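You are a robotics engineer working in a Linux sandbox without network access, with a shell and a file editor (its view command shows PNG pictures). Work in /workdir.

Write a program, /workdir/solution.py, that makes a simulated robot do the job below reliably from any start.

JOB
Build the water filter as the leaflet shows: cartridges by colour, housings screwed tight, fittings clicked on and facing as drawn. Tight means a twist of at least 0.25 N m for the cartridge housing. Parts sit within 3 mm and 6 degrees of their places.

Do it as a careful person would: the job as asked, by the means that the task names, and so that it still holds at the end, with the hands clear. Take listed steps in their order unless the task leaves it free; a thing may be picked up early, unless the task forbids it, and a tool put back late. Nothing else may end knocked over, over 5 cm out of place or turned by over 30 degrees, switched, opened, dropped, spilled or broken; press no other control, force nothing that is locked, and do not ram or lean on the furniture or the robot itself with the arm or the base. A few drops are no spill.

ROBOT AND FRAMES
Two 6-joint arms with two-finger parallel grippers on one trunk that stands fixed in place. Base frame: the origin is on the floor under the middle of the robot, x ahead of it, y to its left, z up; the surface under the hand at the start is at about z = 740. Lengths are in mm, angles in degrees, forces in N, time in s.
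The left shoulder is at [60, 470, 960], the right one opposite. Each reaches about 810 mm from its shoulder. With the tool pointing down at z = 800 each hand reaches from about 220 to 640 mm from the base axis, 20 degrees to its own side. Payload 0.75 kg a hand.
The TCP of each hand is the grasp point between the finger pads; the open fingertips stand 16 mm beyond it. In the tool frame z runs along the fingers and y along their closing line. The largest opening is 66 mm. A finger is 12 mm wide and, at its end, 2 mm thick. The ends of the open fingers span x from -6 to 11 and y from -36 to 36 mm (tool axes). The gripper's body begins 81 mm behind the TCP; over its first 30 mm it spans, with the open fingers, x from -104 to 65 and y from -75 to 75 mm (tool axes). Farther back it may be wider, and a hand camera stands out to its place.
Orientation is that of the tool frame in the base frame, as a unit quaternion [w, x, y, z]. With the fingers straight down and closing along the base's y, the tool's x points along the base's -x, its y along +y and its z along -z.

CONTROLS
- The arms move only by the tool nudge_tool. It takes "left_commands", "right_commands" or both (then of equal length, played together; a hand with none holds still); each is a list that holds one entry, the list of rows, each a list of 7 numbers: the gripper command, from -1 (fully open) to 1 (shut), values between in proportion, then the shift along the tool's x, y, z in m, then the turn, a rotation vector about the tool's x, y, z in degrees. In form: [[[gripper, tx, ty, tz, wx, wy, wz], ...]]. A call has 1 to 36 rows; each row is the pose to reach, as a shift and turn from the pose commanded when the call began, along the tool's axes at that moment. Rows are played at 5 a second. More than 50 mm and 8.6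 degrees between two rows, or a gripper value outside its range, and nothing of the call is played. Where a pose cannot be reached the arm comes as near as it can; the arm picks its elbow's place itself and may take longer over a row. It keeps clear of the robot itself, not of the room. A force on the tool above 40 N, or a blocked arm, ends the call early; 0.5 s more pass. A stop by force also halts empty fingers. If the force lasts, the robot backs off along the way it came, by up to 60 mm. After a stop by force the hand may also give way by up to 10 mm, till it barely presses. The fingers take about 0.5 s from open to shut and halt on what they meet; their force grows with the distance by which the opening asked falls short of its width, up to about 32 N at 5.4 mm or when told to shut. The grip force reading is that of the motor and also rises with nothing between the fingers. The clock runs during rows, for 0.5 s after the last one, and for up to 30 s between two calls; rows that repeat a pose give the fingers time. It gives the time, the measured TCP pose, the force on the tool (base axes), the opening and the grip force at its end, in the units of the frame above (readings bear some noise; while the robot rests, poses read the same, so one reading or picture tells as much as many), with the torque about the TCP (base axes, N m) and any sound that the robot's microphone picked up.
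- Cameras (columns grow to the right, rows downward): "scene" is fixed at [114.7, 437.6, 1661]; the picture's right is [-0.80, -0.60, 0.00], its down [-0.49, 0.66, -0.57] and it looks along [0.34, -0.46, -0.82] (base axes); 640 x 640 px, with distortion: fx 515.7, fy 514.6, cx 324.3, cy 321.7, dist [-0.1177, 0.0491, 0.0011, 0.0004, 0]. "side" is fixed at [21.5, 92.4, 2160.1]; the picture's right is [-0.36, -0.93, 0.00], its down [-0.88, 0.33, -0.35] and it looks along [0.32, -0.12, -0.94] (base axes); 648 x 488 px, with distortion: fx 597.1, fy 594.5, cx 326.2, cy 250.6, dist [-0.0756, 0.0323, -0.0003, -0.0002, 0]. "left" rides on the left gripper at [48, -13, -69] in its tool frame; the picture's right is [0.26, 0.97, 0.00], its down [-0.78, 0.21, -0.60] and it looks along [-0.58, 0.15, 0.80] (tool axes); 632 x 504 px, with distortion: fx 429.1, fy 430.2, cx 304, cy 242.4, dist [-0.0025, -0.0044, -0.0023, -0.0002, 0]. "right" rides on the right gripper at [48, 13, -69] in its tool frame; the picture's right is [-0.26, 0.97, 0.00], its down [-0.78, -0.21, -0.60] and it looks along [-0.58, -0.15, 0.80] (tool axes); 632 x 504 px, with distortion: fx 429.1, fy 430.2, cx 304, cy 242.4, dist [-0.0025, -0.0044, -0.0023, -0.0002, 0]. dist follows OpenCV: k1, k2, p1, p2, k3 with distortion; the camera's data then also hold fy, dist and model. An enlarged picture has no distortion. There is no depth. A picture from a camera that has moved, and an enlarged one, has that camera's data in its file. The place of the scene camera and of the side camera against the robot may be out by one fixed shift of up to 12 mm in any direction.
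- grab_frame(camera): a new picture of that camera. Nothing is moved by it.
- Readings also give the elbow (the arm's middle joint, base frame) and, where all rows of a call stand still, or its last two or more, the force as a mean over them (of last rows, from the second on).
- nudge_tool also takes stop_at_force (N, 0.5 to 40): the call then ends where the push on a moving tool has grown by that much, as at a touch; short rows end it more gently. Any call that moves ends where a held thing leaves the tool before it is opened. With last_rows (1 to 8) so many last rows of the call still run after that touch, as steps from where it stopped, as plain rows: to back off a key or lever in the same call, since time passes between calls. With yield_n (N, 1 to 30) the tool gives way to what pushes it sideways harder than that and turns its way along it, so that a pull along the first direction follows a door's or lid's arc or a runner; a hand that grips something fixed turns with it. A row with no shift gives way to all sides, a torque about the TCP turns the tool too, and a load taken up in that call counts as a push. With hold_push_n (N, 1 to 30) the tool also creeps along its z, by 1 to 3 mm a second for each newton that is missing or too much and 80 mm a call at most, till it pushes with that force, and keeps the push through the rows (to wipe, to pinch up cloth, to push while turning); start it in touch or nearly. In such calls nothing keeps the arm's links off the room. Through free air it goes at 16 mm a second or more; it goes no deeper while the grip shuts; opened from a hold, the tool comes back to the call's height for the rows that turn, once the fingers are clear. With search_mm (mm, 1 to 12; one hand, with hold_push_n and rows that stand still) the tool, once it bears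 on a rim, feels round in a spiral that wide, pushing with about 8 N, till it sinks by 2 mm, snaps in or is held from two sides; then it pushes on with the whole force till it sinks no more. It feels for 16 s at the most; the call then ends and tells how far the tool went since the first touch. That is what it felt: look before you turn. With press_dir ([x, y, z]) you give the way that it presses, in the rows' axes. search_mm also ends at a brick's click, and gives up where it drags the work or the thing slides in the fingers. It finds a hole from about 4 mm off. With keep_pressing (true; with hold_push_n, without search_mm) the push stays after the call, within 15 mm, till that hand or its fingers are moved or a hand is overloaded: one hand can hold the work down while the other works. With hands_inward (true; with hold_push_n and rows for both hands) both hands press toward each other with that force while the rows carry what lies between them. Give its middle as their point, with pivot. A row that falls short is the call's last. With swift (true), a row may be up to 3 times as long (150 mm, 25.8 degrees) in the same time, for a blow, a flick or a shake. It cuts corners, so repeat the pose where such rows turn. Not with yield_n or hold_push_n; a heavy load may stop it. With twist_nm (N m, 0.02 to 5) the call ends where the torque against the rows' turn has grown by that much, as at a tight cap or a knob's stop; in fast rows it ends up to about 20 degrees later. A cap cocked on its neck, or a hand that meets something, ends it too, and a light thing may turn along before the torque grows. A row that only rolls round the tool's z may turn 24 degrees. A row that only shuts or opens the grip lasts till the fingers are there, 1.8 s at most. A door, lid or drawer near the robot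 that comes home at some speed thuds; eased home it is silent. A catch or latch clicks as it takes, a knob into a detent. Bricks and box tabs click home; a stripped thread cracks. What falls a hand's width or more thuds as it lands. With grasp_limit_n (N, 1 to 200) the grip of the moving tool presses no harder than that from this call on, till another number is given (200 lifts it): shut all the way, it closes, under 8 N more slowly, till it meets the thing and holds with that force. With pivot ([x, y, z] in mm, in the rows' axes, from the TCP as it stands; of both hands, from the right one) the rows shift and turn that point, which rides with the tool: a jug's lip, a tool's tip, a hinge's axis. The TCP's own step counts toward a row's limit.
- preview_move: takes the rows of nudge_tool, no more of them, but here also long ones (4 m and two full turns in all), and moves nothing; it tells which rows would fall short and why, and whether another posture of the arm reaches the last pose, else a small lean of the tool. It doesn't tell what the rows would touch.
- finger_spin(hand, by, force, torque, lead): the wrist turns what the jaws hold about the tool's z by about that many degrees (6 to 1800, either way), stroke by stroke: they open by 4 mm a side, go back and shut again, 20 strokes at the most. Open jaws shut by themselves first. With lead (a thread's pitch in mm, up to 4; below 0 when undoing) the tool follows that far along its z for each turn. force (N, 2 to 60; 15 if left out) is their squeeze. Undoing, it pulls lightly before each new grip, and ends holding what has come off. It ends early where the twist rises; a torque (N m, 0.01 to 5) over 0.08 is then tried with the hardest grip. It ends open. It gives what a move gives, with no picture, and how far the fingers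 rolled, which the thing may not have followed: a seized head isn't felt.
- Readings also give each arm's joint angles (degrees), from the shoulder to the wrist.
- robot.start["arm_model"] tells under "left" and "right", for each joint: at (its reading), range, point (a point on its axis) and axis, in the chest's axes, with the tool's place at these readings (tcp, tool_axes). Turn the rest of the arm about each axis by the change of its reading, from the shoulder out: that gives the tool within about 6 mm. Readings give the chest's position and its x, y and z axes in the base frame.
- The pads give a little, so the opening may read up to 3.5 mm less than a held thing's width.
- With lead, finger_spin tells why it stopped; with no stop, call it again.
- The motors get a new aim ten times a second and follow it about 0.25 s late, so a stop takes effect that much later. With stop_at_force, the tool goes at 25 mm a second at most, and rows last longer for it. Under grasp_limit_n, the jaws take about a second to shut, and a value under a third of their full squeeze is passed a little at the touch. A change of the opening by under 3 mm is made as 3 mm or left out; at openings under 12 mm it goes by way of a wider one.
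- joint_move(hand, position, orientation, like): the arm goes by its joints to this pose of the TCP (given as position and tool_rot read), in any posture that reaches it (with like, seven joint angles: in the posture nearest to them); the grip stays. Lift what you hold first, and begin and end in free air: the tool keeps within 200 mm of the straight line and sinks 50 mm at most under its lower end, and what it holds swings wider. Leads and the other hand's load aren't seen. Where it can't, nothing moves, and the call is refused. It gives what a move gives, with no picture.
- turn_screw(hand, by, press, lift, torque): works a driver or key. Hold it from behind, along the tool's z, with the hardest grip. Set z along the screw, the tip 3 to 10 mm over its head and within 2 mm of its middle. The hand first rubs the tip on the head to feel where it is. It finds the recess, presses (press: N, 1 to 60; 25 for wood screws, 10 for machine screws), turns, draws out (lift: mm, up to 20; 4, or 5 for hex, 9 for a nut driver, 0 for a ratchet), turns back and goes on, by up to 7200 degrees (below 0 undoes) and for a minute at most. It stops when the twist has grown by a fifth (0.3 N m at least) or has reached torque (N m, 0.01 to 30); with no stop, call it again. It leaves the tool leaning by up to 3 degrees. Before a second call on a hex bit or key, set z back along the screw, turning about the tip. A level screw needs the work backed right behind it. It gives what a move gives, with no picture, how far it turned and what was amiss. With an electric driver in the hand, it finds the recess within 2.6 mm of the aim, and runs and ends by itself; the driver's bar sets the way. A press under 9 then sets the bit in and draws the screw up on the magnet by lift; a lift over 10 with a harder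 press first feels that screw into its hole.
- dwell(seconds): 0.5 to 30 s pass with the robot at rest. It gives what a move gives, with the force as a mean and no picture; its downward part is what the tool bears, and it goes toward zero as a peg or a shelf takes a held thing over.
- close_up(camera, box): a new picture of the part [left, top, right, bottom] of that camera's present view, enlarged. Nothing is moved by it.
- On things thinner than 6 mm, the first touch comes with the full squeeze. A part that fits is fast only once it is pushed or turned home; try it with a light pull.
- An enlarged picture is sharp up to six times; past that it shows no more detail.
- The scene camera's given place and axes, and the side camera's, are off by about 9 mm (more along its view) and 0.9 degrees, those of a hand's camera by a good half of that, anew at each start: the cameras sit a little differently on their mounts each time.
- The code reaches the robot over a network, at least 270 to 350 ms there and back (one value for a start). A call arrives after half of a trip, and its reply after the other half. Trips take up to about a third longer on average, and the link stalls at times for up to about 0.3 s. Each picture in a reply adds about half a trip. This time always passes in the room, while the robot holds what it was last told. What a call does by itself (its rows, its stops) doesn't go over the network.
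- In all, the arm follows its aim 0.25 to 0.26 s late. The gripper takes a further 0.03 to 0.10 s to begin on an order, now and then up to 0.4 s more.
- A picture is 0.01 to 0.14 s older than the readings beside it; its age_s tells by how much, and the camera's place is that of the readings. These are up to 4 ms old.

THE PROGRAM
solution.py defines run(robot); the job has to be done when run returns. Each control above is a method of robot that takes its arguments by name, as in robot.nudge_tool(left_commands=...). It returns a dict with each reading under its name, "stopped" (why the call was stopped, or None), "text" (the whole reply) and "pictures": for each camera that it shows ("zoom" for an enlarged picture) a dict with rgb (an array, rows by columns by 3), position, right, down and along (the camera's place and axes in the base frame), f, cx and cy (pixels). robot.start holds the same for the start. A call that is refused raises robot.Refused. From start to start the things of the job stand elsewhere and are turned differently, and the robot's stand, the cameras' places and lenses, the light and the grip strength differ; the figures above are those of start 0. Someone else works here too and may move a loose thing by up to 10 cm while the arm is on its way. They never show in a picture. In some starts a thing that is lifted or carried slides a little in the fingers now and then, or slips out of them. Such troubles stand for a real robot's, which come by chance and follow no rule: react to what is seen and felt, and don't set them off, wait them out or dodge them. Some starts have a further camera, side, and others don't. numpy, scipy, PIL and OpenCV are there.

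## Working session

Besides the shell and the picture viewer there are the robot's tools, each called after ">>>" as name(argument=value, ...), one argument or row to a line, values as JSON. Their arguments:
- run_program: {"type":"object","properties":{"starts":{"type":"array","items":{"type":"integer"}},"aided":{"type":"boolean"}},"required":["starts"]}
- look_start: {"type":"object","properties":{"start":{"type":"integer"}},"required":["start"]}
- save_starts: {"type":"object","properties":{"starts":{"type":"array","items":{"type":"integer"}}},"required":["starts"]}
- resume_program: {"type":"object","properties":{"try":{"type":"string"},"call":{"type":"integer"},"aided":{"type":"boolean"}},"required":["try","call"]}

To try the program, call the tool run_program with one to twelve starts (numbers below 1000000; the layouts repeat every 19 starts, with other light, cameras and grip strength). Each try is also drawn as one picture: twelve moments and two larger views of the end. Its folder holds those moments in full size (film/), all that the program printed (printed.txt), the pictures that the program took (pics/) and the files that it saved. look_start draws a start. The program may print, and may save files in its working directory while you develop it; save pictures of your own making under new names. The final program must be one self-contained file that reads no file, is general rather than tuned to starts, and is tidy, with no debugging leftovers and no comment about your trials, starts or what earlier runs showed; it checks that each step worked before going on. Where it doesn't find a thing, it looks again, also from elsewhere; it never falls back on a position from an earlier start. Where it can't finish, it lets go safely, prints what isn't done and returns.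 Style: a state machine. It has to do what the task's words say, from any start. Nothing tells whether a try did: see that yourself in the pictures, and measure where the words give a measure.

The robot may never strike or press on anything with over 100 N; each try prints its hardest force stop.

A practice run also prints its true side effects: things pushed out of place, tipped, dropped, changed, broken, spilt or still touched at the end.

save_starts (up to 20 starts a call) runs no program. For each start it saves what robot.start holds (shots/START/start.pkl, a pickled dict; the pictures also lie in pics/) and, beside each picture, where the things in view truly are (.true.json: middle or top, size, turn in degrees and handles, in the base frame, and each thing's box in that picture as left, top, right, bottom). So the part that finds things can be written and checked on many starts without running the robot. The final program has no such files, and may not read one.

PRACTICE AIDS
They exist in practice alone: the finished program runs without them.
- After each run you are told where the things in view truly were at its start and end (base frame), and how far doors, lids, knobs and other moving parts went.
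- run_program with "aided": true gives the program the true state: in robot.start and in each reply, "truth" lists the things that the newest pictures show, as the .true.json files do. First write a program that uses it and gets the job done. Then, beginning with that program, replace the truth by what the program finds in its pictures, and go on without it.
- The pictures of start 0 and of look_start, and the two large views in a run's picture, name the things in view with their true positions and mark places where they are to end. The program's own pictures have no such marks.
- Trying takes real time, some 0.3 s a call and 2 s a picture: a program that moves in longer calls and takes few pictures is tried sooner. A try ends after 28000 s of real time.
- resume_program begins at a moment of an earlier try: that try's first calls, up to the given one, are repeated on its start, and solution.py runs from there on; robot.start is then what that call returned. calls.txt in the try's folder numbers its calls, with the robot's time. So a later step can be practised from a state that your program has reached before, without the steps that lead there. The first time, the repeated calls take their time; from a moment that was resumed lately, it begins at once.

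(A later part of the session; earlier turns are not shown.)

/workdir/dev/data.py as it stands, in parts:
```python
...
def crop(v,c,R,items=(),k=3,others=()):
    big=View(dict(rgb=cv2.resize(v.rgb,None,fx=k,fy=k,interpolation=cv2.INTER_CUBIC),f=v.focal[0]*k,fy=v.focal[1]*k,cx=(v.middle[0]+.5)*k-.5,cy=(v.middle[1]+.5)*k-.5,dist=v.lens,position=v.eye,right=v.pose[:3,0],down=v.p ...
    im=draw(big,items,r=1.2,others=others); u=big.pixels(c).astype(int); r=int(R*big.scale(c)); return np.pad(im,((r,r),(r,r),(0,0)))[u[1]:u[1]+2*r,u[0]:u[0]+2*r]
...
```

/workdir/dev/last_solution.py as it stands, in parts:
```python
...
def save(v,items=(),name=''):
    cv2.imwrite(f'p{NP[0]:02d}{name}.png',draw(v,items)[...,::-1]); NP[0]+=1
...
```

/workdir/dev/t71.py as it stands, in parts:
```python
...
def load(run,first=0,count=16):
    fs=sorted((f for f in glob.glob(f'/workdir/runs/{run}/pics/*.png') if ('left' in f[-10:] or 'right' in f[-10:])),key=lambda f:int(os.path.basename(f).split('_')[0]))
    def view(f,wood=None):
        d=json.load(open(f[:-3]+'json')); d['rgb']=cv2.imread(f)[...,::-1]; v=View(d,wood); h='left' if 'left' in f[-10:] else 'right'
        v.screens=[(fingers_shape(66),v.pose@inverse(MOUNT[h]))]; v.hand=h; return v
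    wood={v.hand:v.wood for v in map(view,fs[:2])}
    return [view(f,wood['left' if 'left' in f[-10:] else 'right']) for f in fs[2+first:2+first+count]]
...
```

View /tmp/ends066.png

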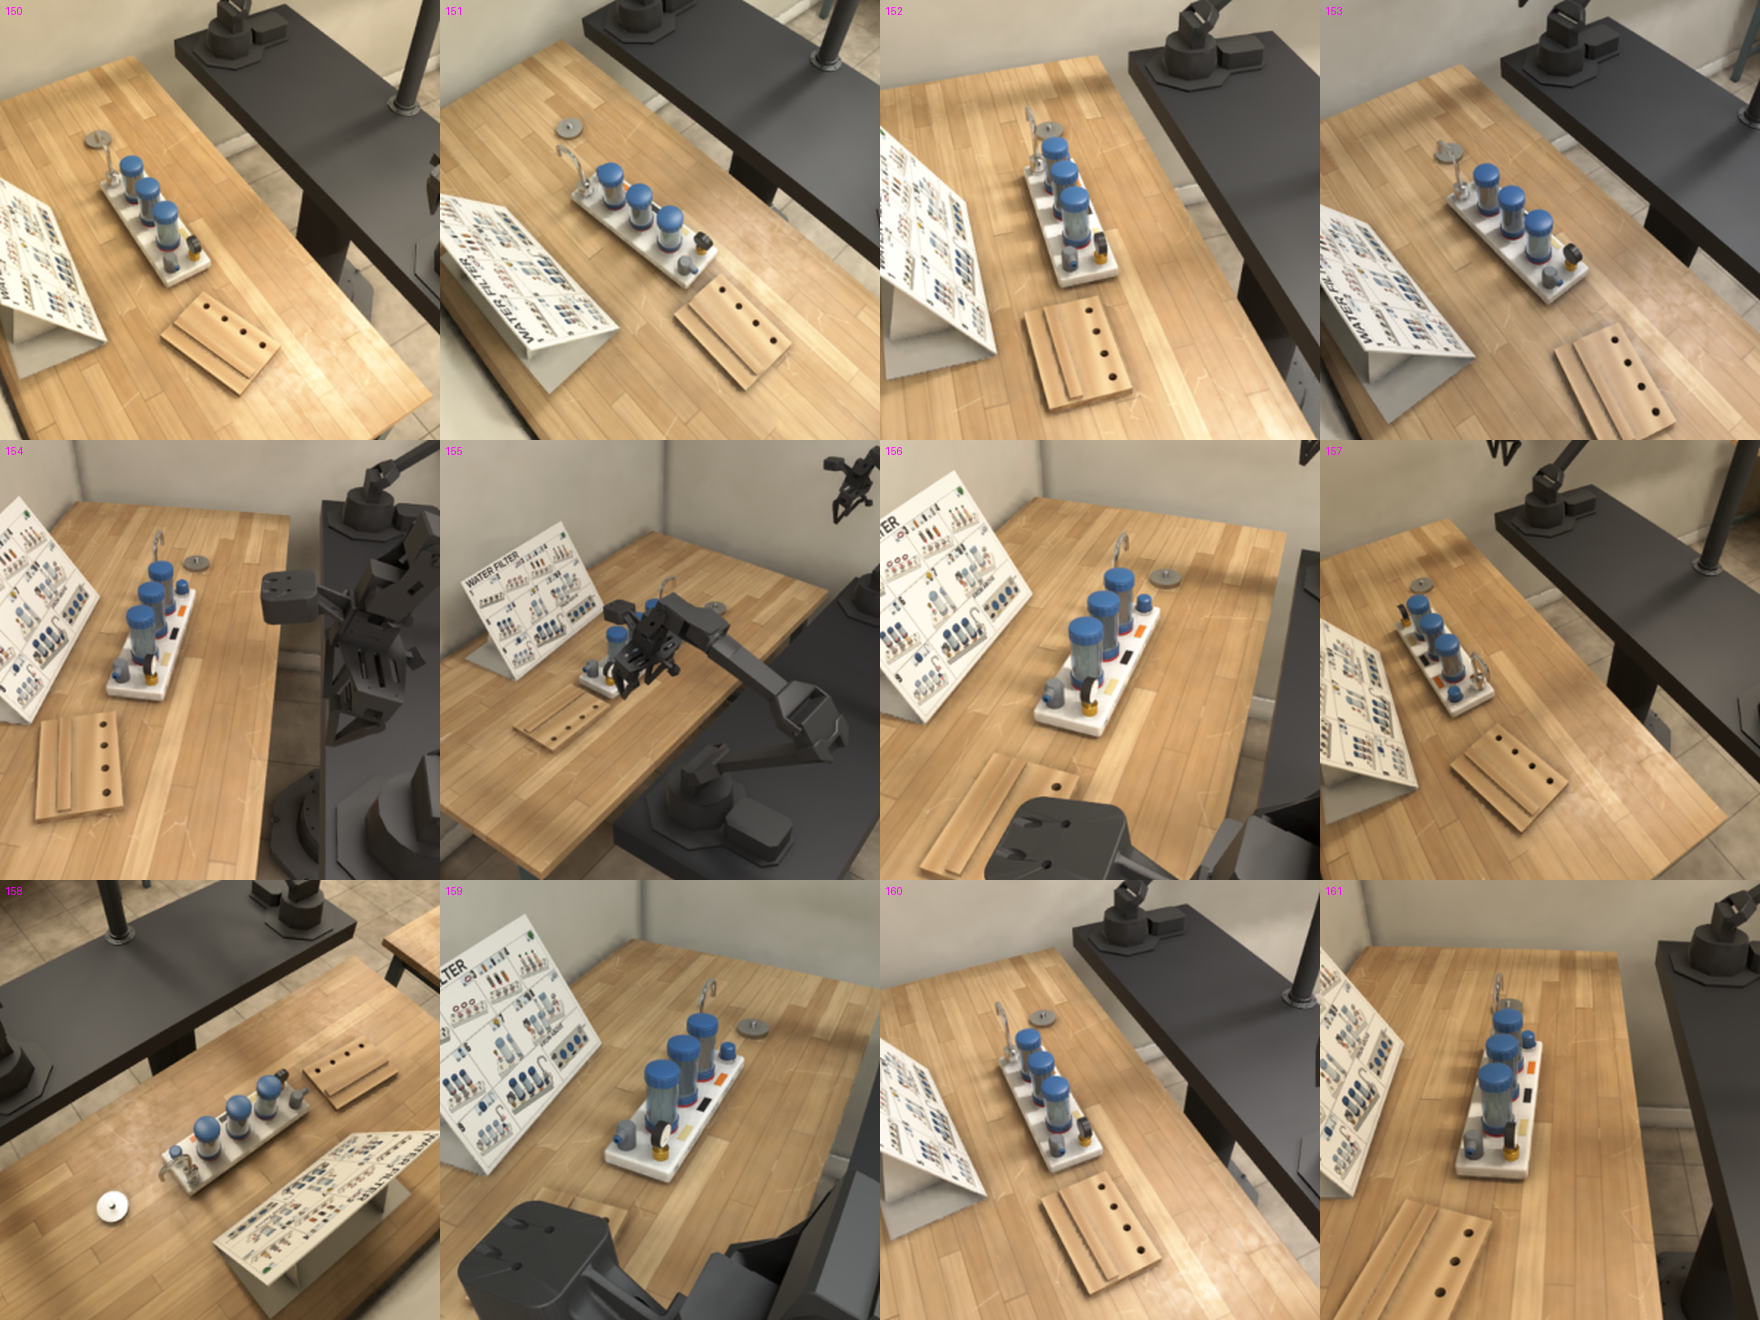

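View /tmp/plugs066.png

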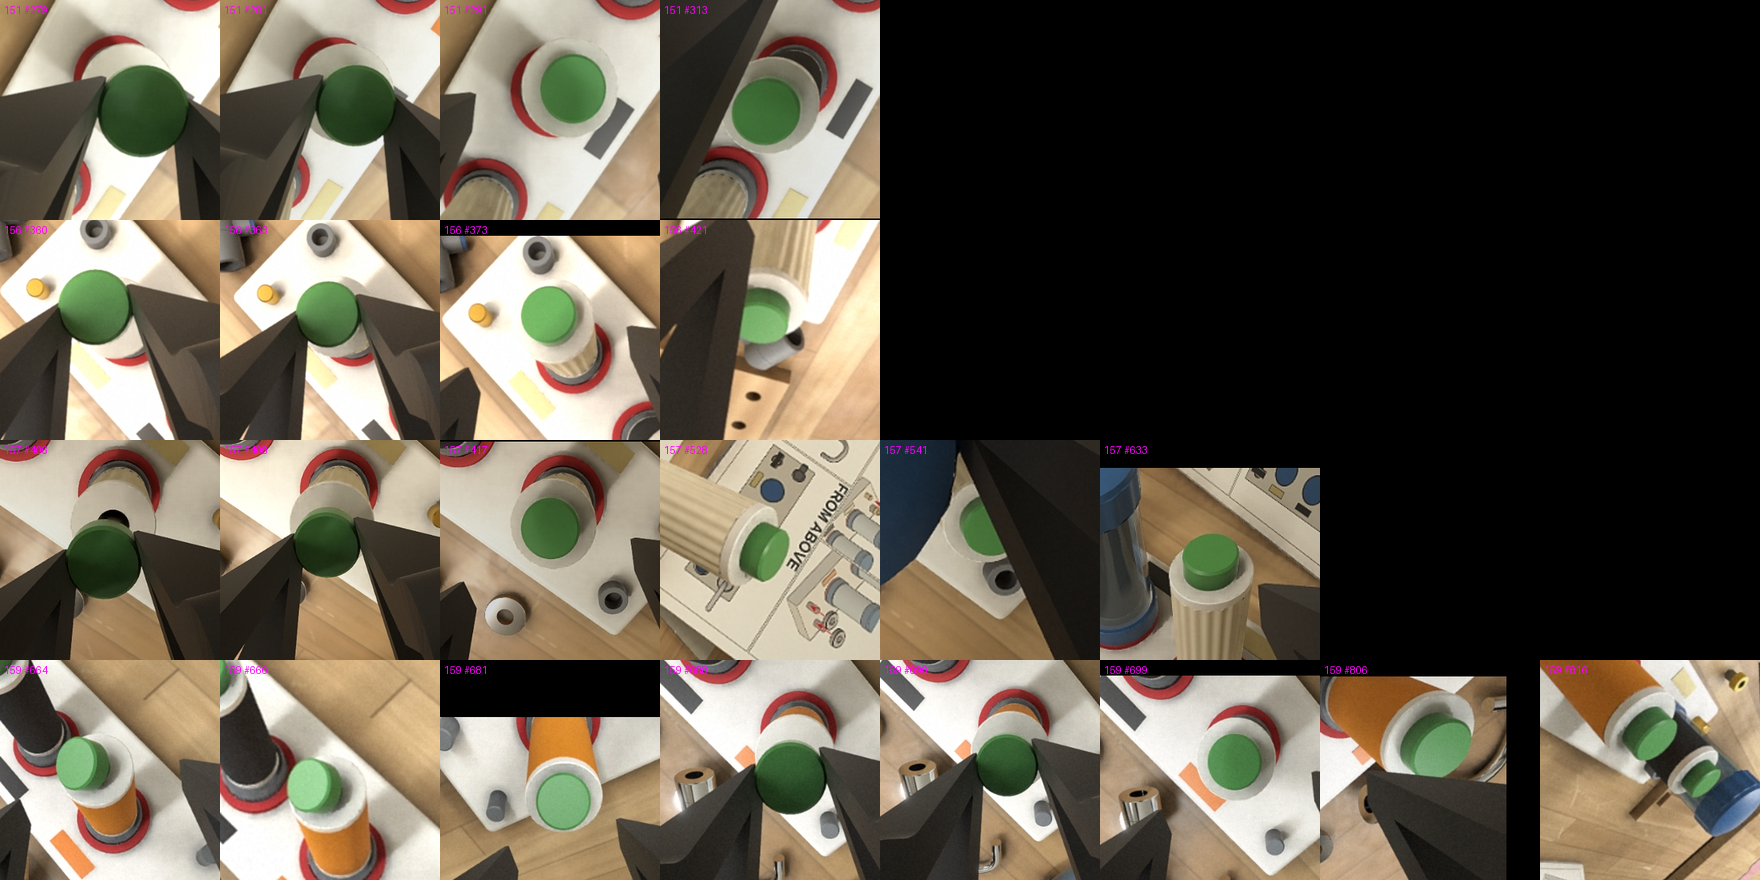

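```bash
cd /workdir; for s in 150 154; do grep -n "left the tool" runs/066_start$s/calls.txt | cut -c1-160; done; sed -n 1,6p runs/066_start150/calls.txt | cut -c1-200; python - <<'E'
from PIL import Image, ImageDraw
import glob,json,numpy as np
def crops(s,p,R):
    c=[]
    for j in glob.glob(f'runs/066_start{s}/pics/*.json'):
        b=j.split('/')[-1]
        if 'true' in b or not('left' in b or 'right' in b): continue
        d=json.load(open(j)); n=int(b.split('_')[0]); v=np.array(p,float)-d['position']; z=v@d['along']
        if z<40: continue
        u=d['cx']+d['f']*(v@d['right'])/z; w=d['cy']+d['f']*(v@d['down'])/z
        if not(90<u<540 and 60<w<330): continue
        h=int(R*d['f']/z); im=Image.open(j[:-4]+'png').convert('RGB').crop((int(u-h),int(w-h),int(u+h),int(w+h))).resize((260,260),Image.LANCZOS)
        ImageDraw.Draw(im).text((4,4),f'{s} #{n}',fill=(255,0,255)); c.append((n,im))
    return sorted(c,key=lambda t:t[0])
M=Image.new('RGB',(6*260,3*260))
a=crops(154,(567,152,790),40); print([n for n,_ in a])
def yellow(im):
    x=np.asarray(im)[90:170,90:170].astype(int); return ((x[...,0]>x[...,2]+110)&(x[...,1]>x[...,2]+80)).mean()
y=[k for k,(n,im) in enumerate(a) if yellow(im)>0.1]; k0=max(y[-1]-3,0) if y else 0
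rows=[a[k0:k0+6],crops(155,(540,201,800),85)[-6:],crops(155,(540,-102,820),100)[-6:]]
for r,row in enumerate(rows):
    for k,(n,im) in enumerate(row): M.paste(im,(k*260,r*260))
M.save('/tmp/more066.png')
E
```

```text
1 3.3 s nudge_tool
2 8.0 s nudge_tool
3 13.1 s nudge_tool
4 13.4 s grab_frame
5 16.8 s nudge_tool
6 17.1 s grab_frame
[0, 16, 19, 49, 51, 54, 72, 80, 89, 92, 293, 305, 364, 366, 407, 511, 514, 528, 569, 656, 686, 690, 714, 799, 801, 811, 813, 822, 852, 855, 864, 876, 878, 882, 884, 896, 898, 900, 903, 907, 912, 934, 936, 947, 949, 952, 954, 973, 975, 980, 998, 1034, 1071, 1201]
```

View /tmp/more066.png

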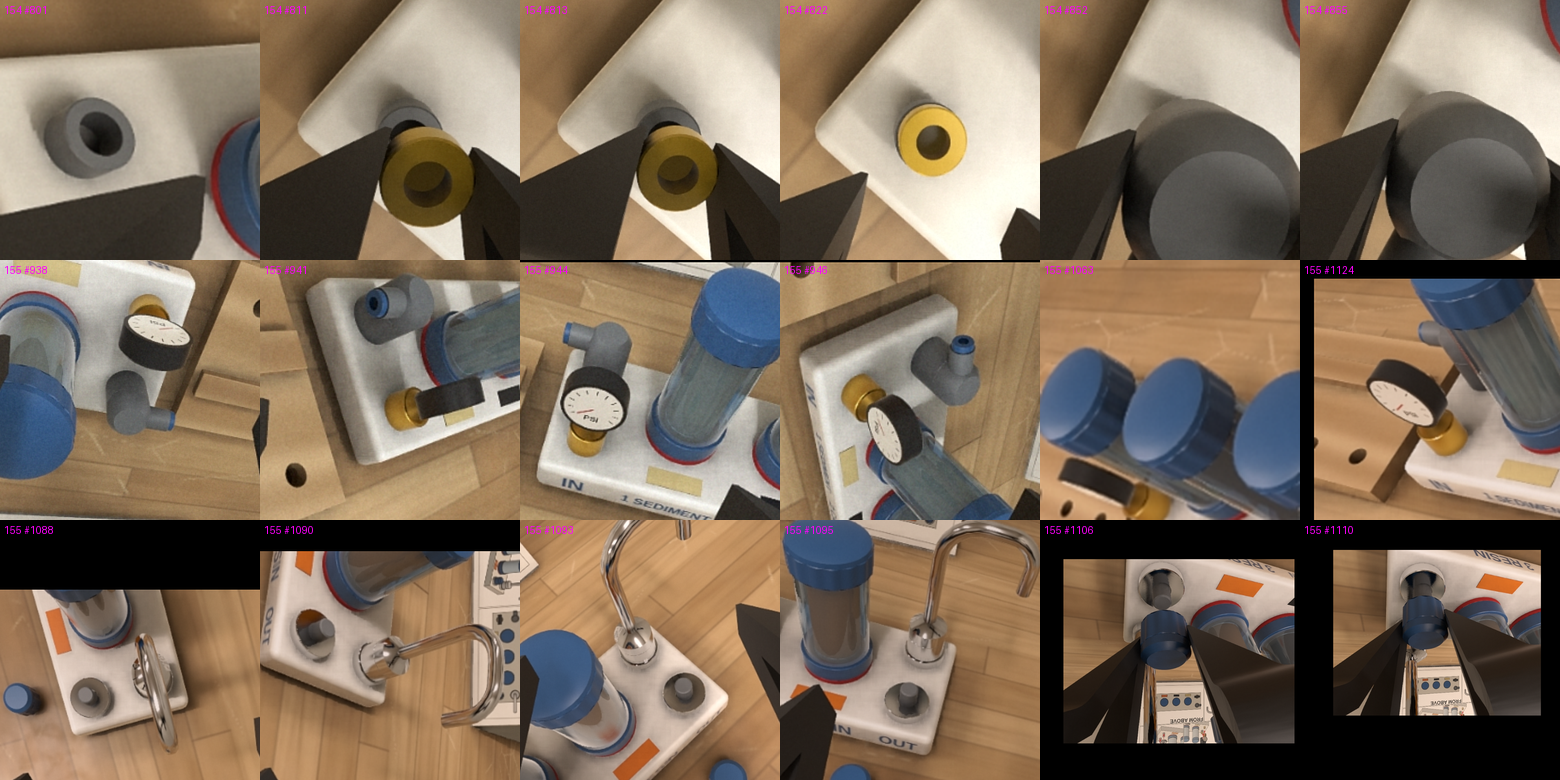

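```bash
cd /workdir; cmp solution.py runs/066_start161/solution.py && echo "same file as was run"; grep -n -i "\btrial\|start [0-9]\|earlier run\|debug\|truth\|open(\|imwrite\|pickle\|TODO" solution.py; grep -c "" solution.py; grep -n "print(" solution.py
```

```text
same file as was run
2714
2320:                print(f"Setback: {mishap}.")
2328:            print("Not done: the base was not found, so nothing is built.")
2330:            print("Not done: " + ", ".join(undone) + "." if undone else "The water filter is built.")
2625:        print(f"A housing is tight with {twist:.2f} N m.")
2682:        print(f"The {thing.kind} has clicked on, {abs(seat.turn):.1f} degrees off its line.")
```

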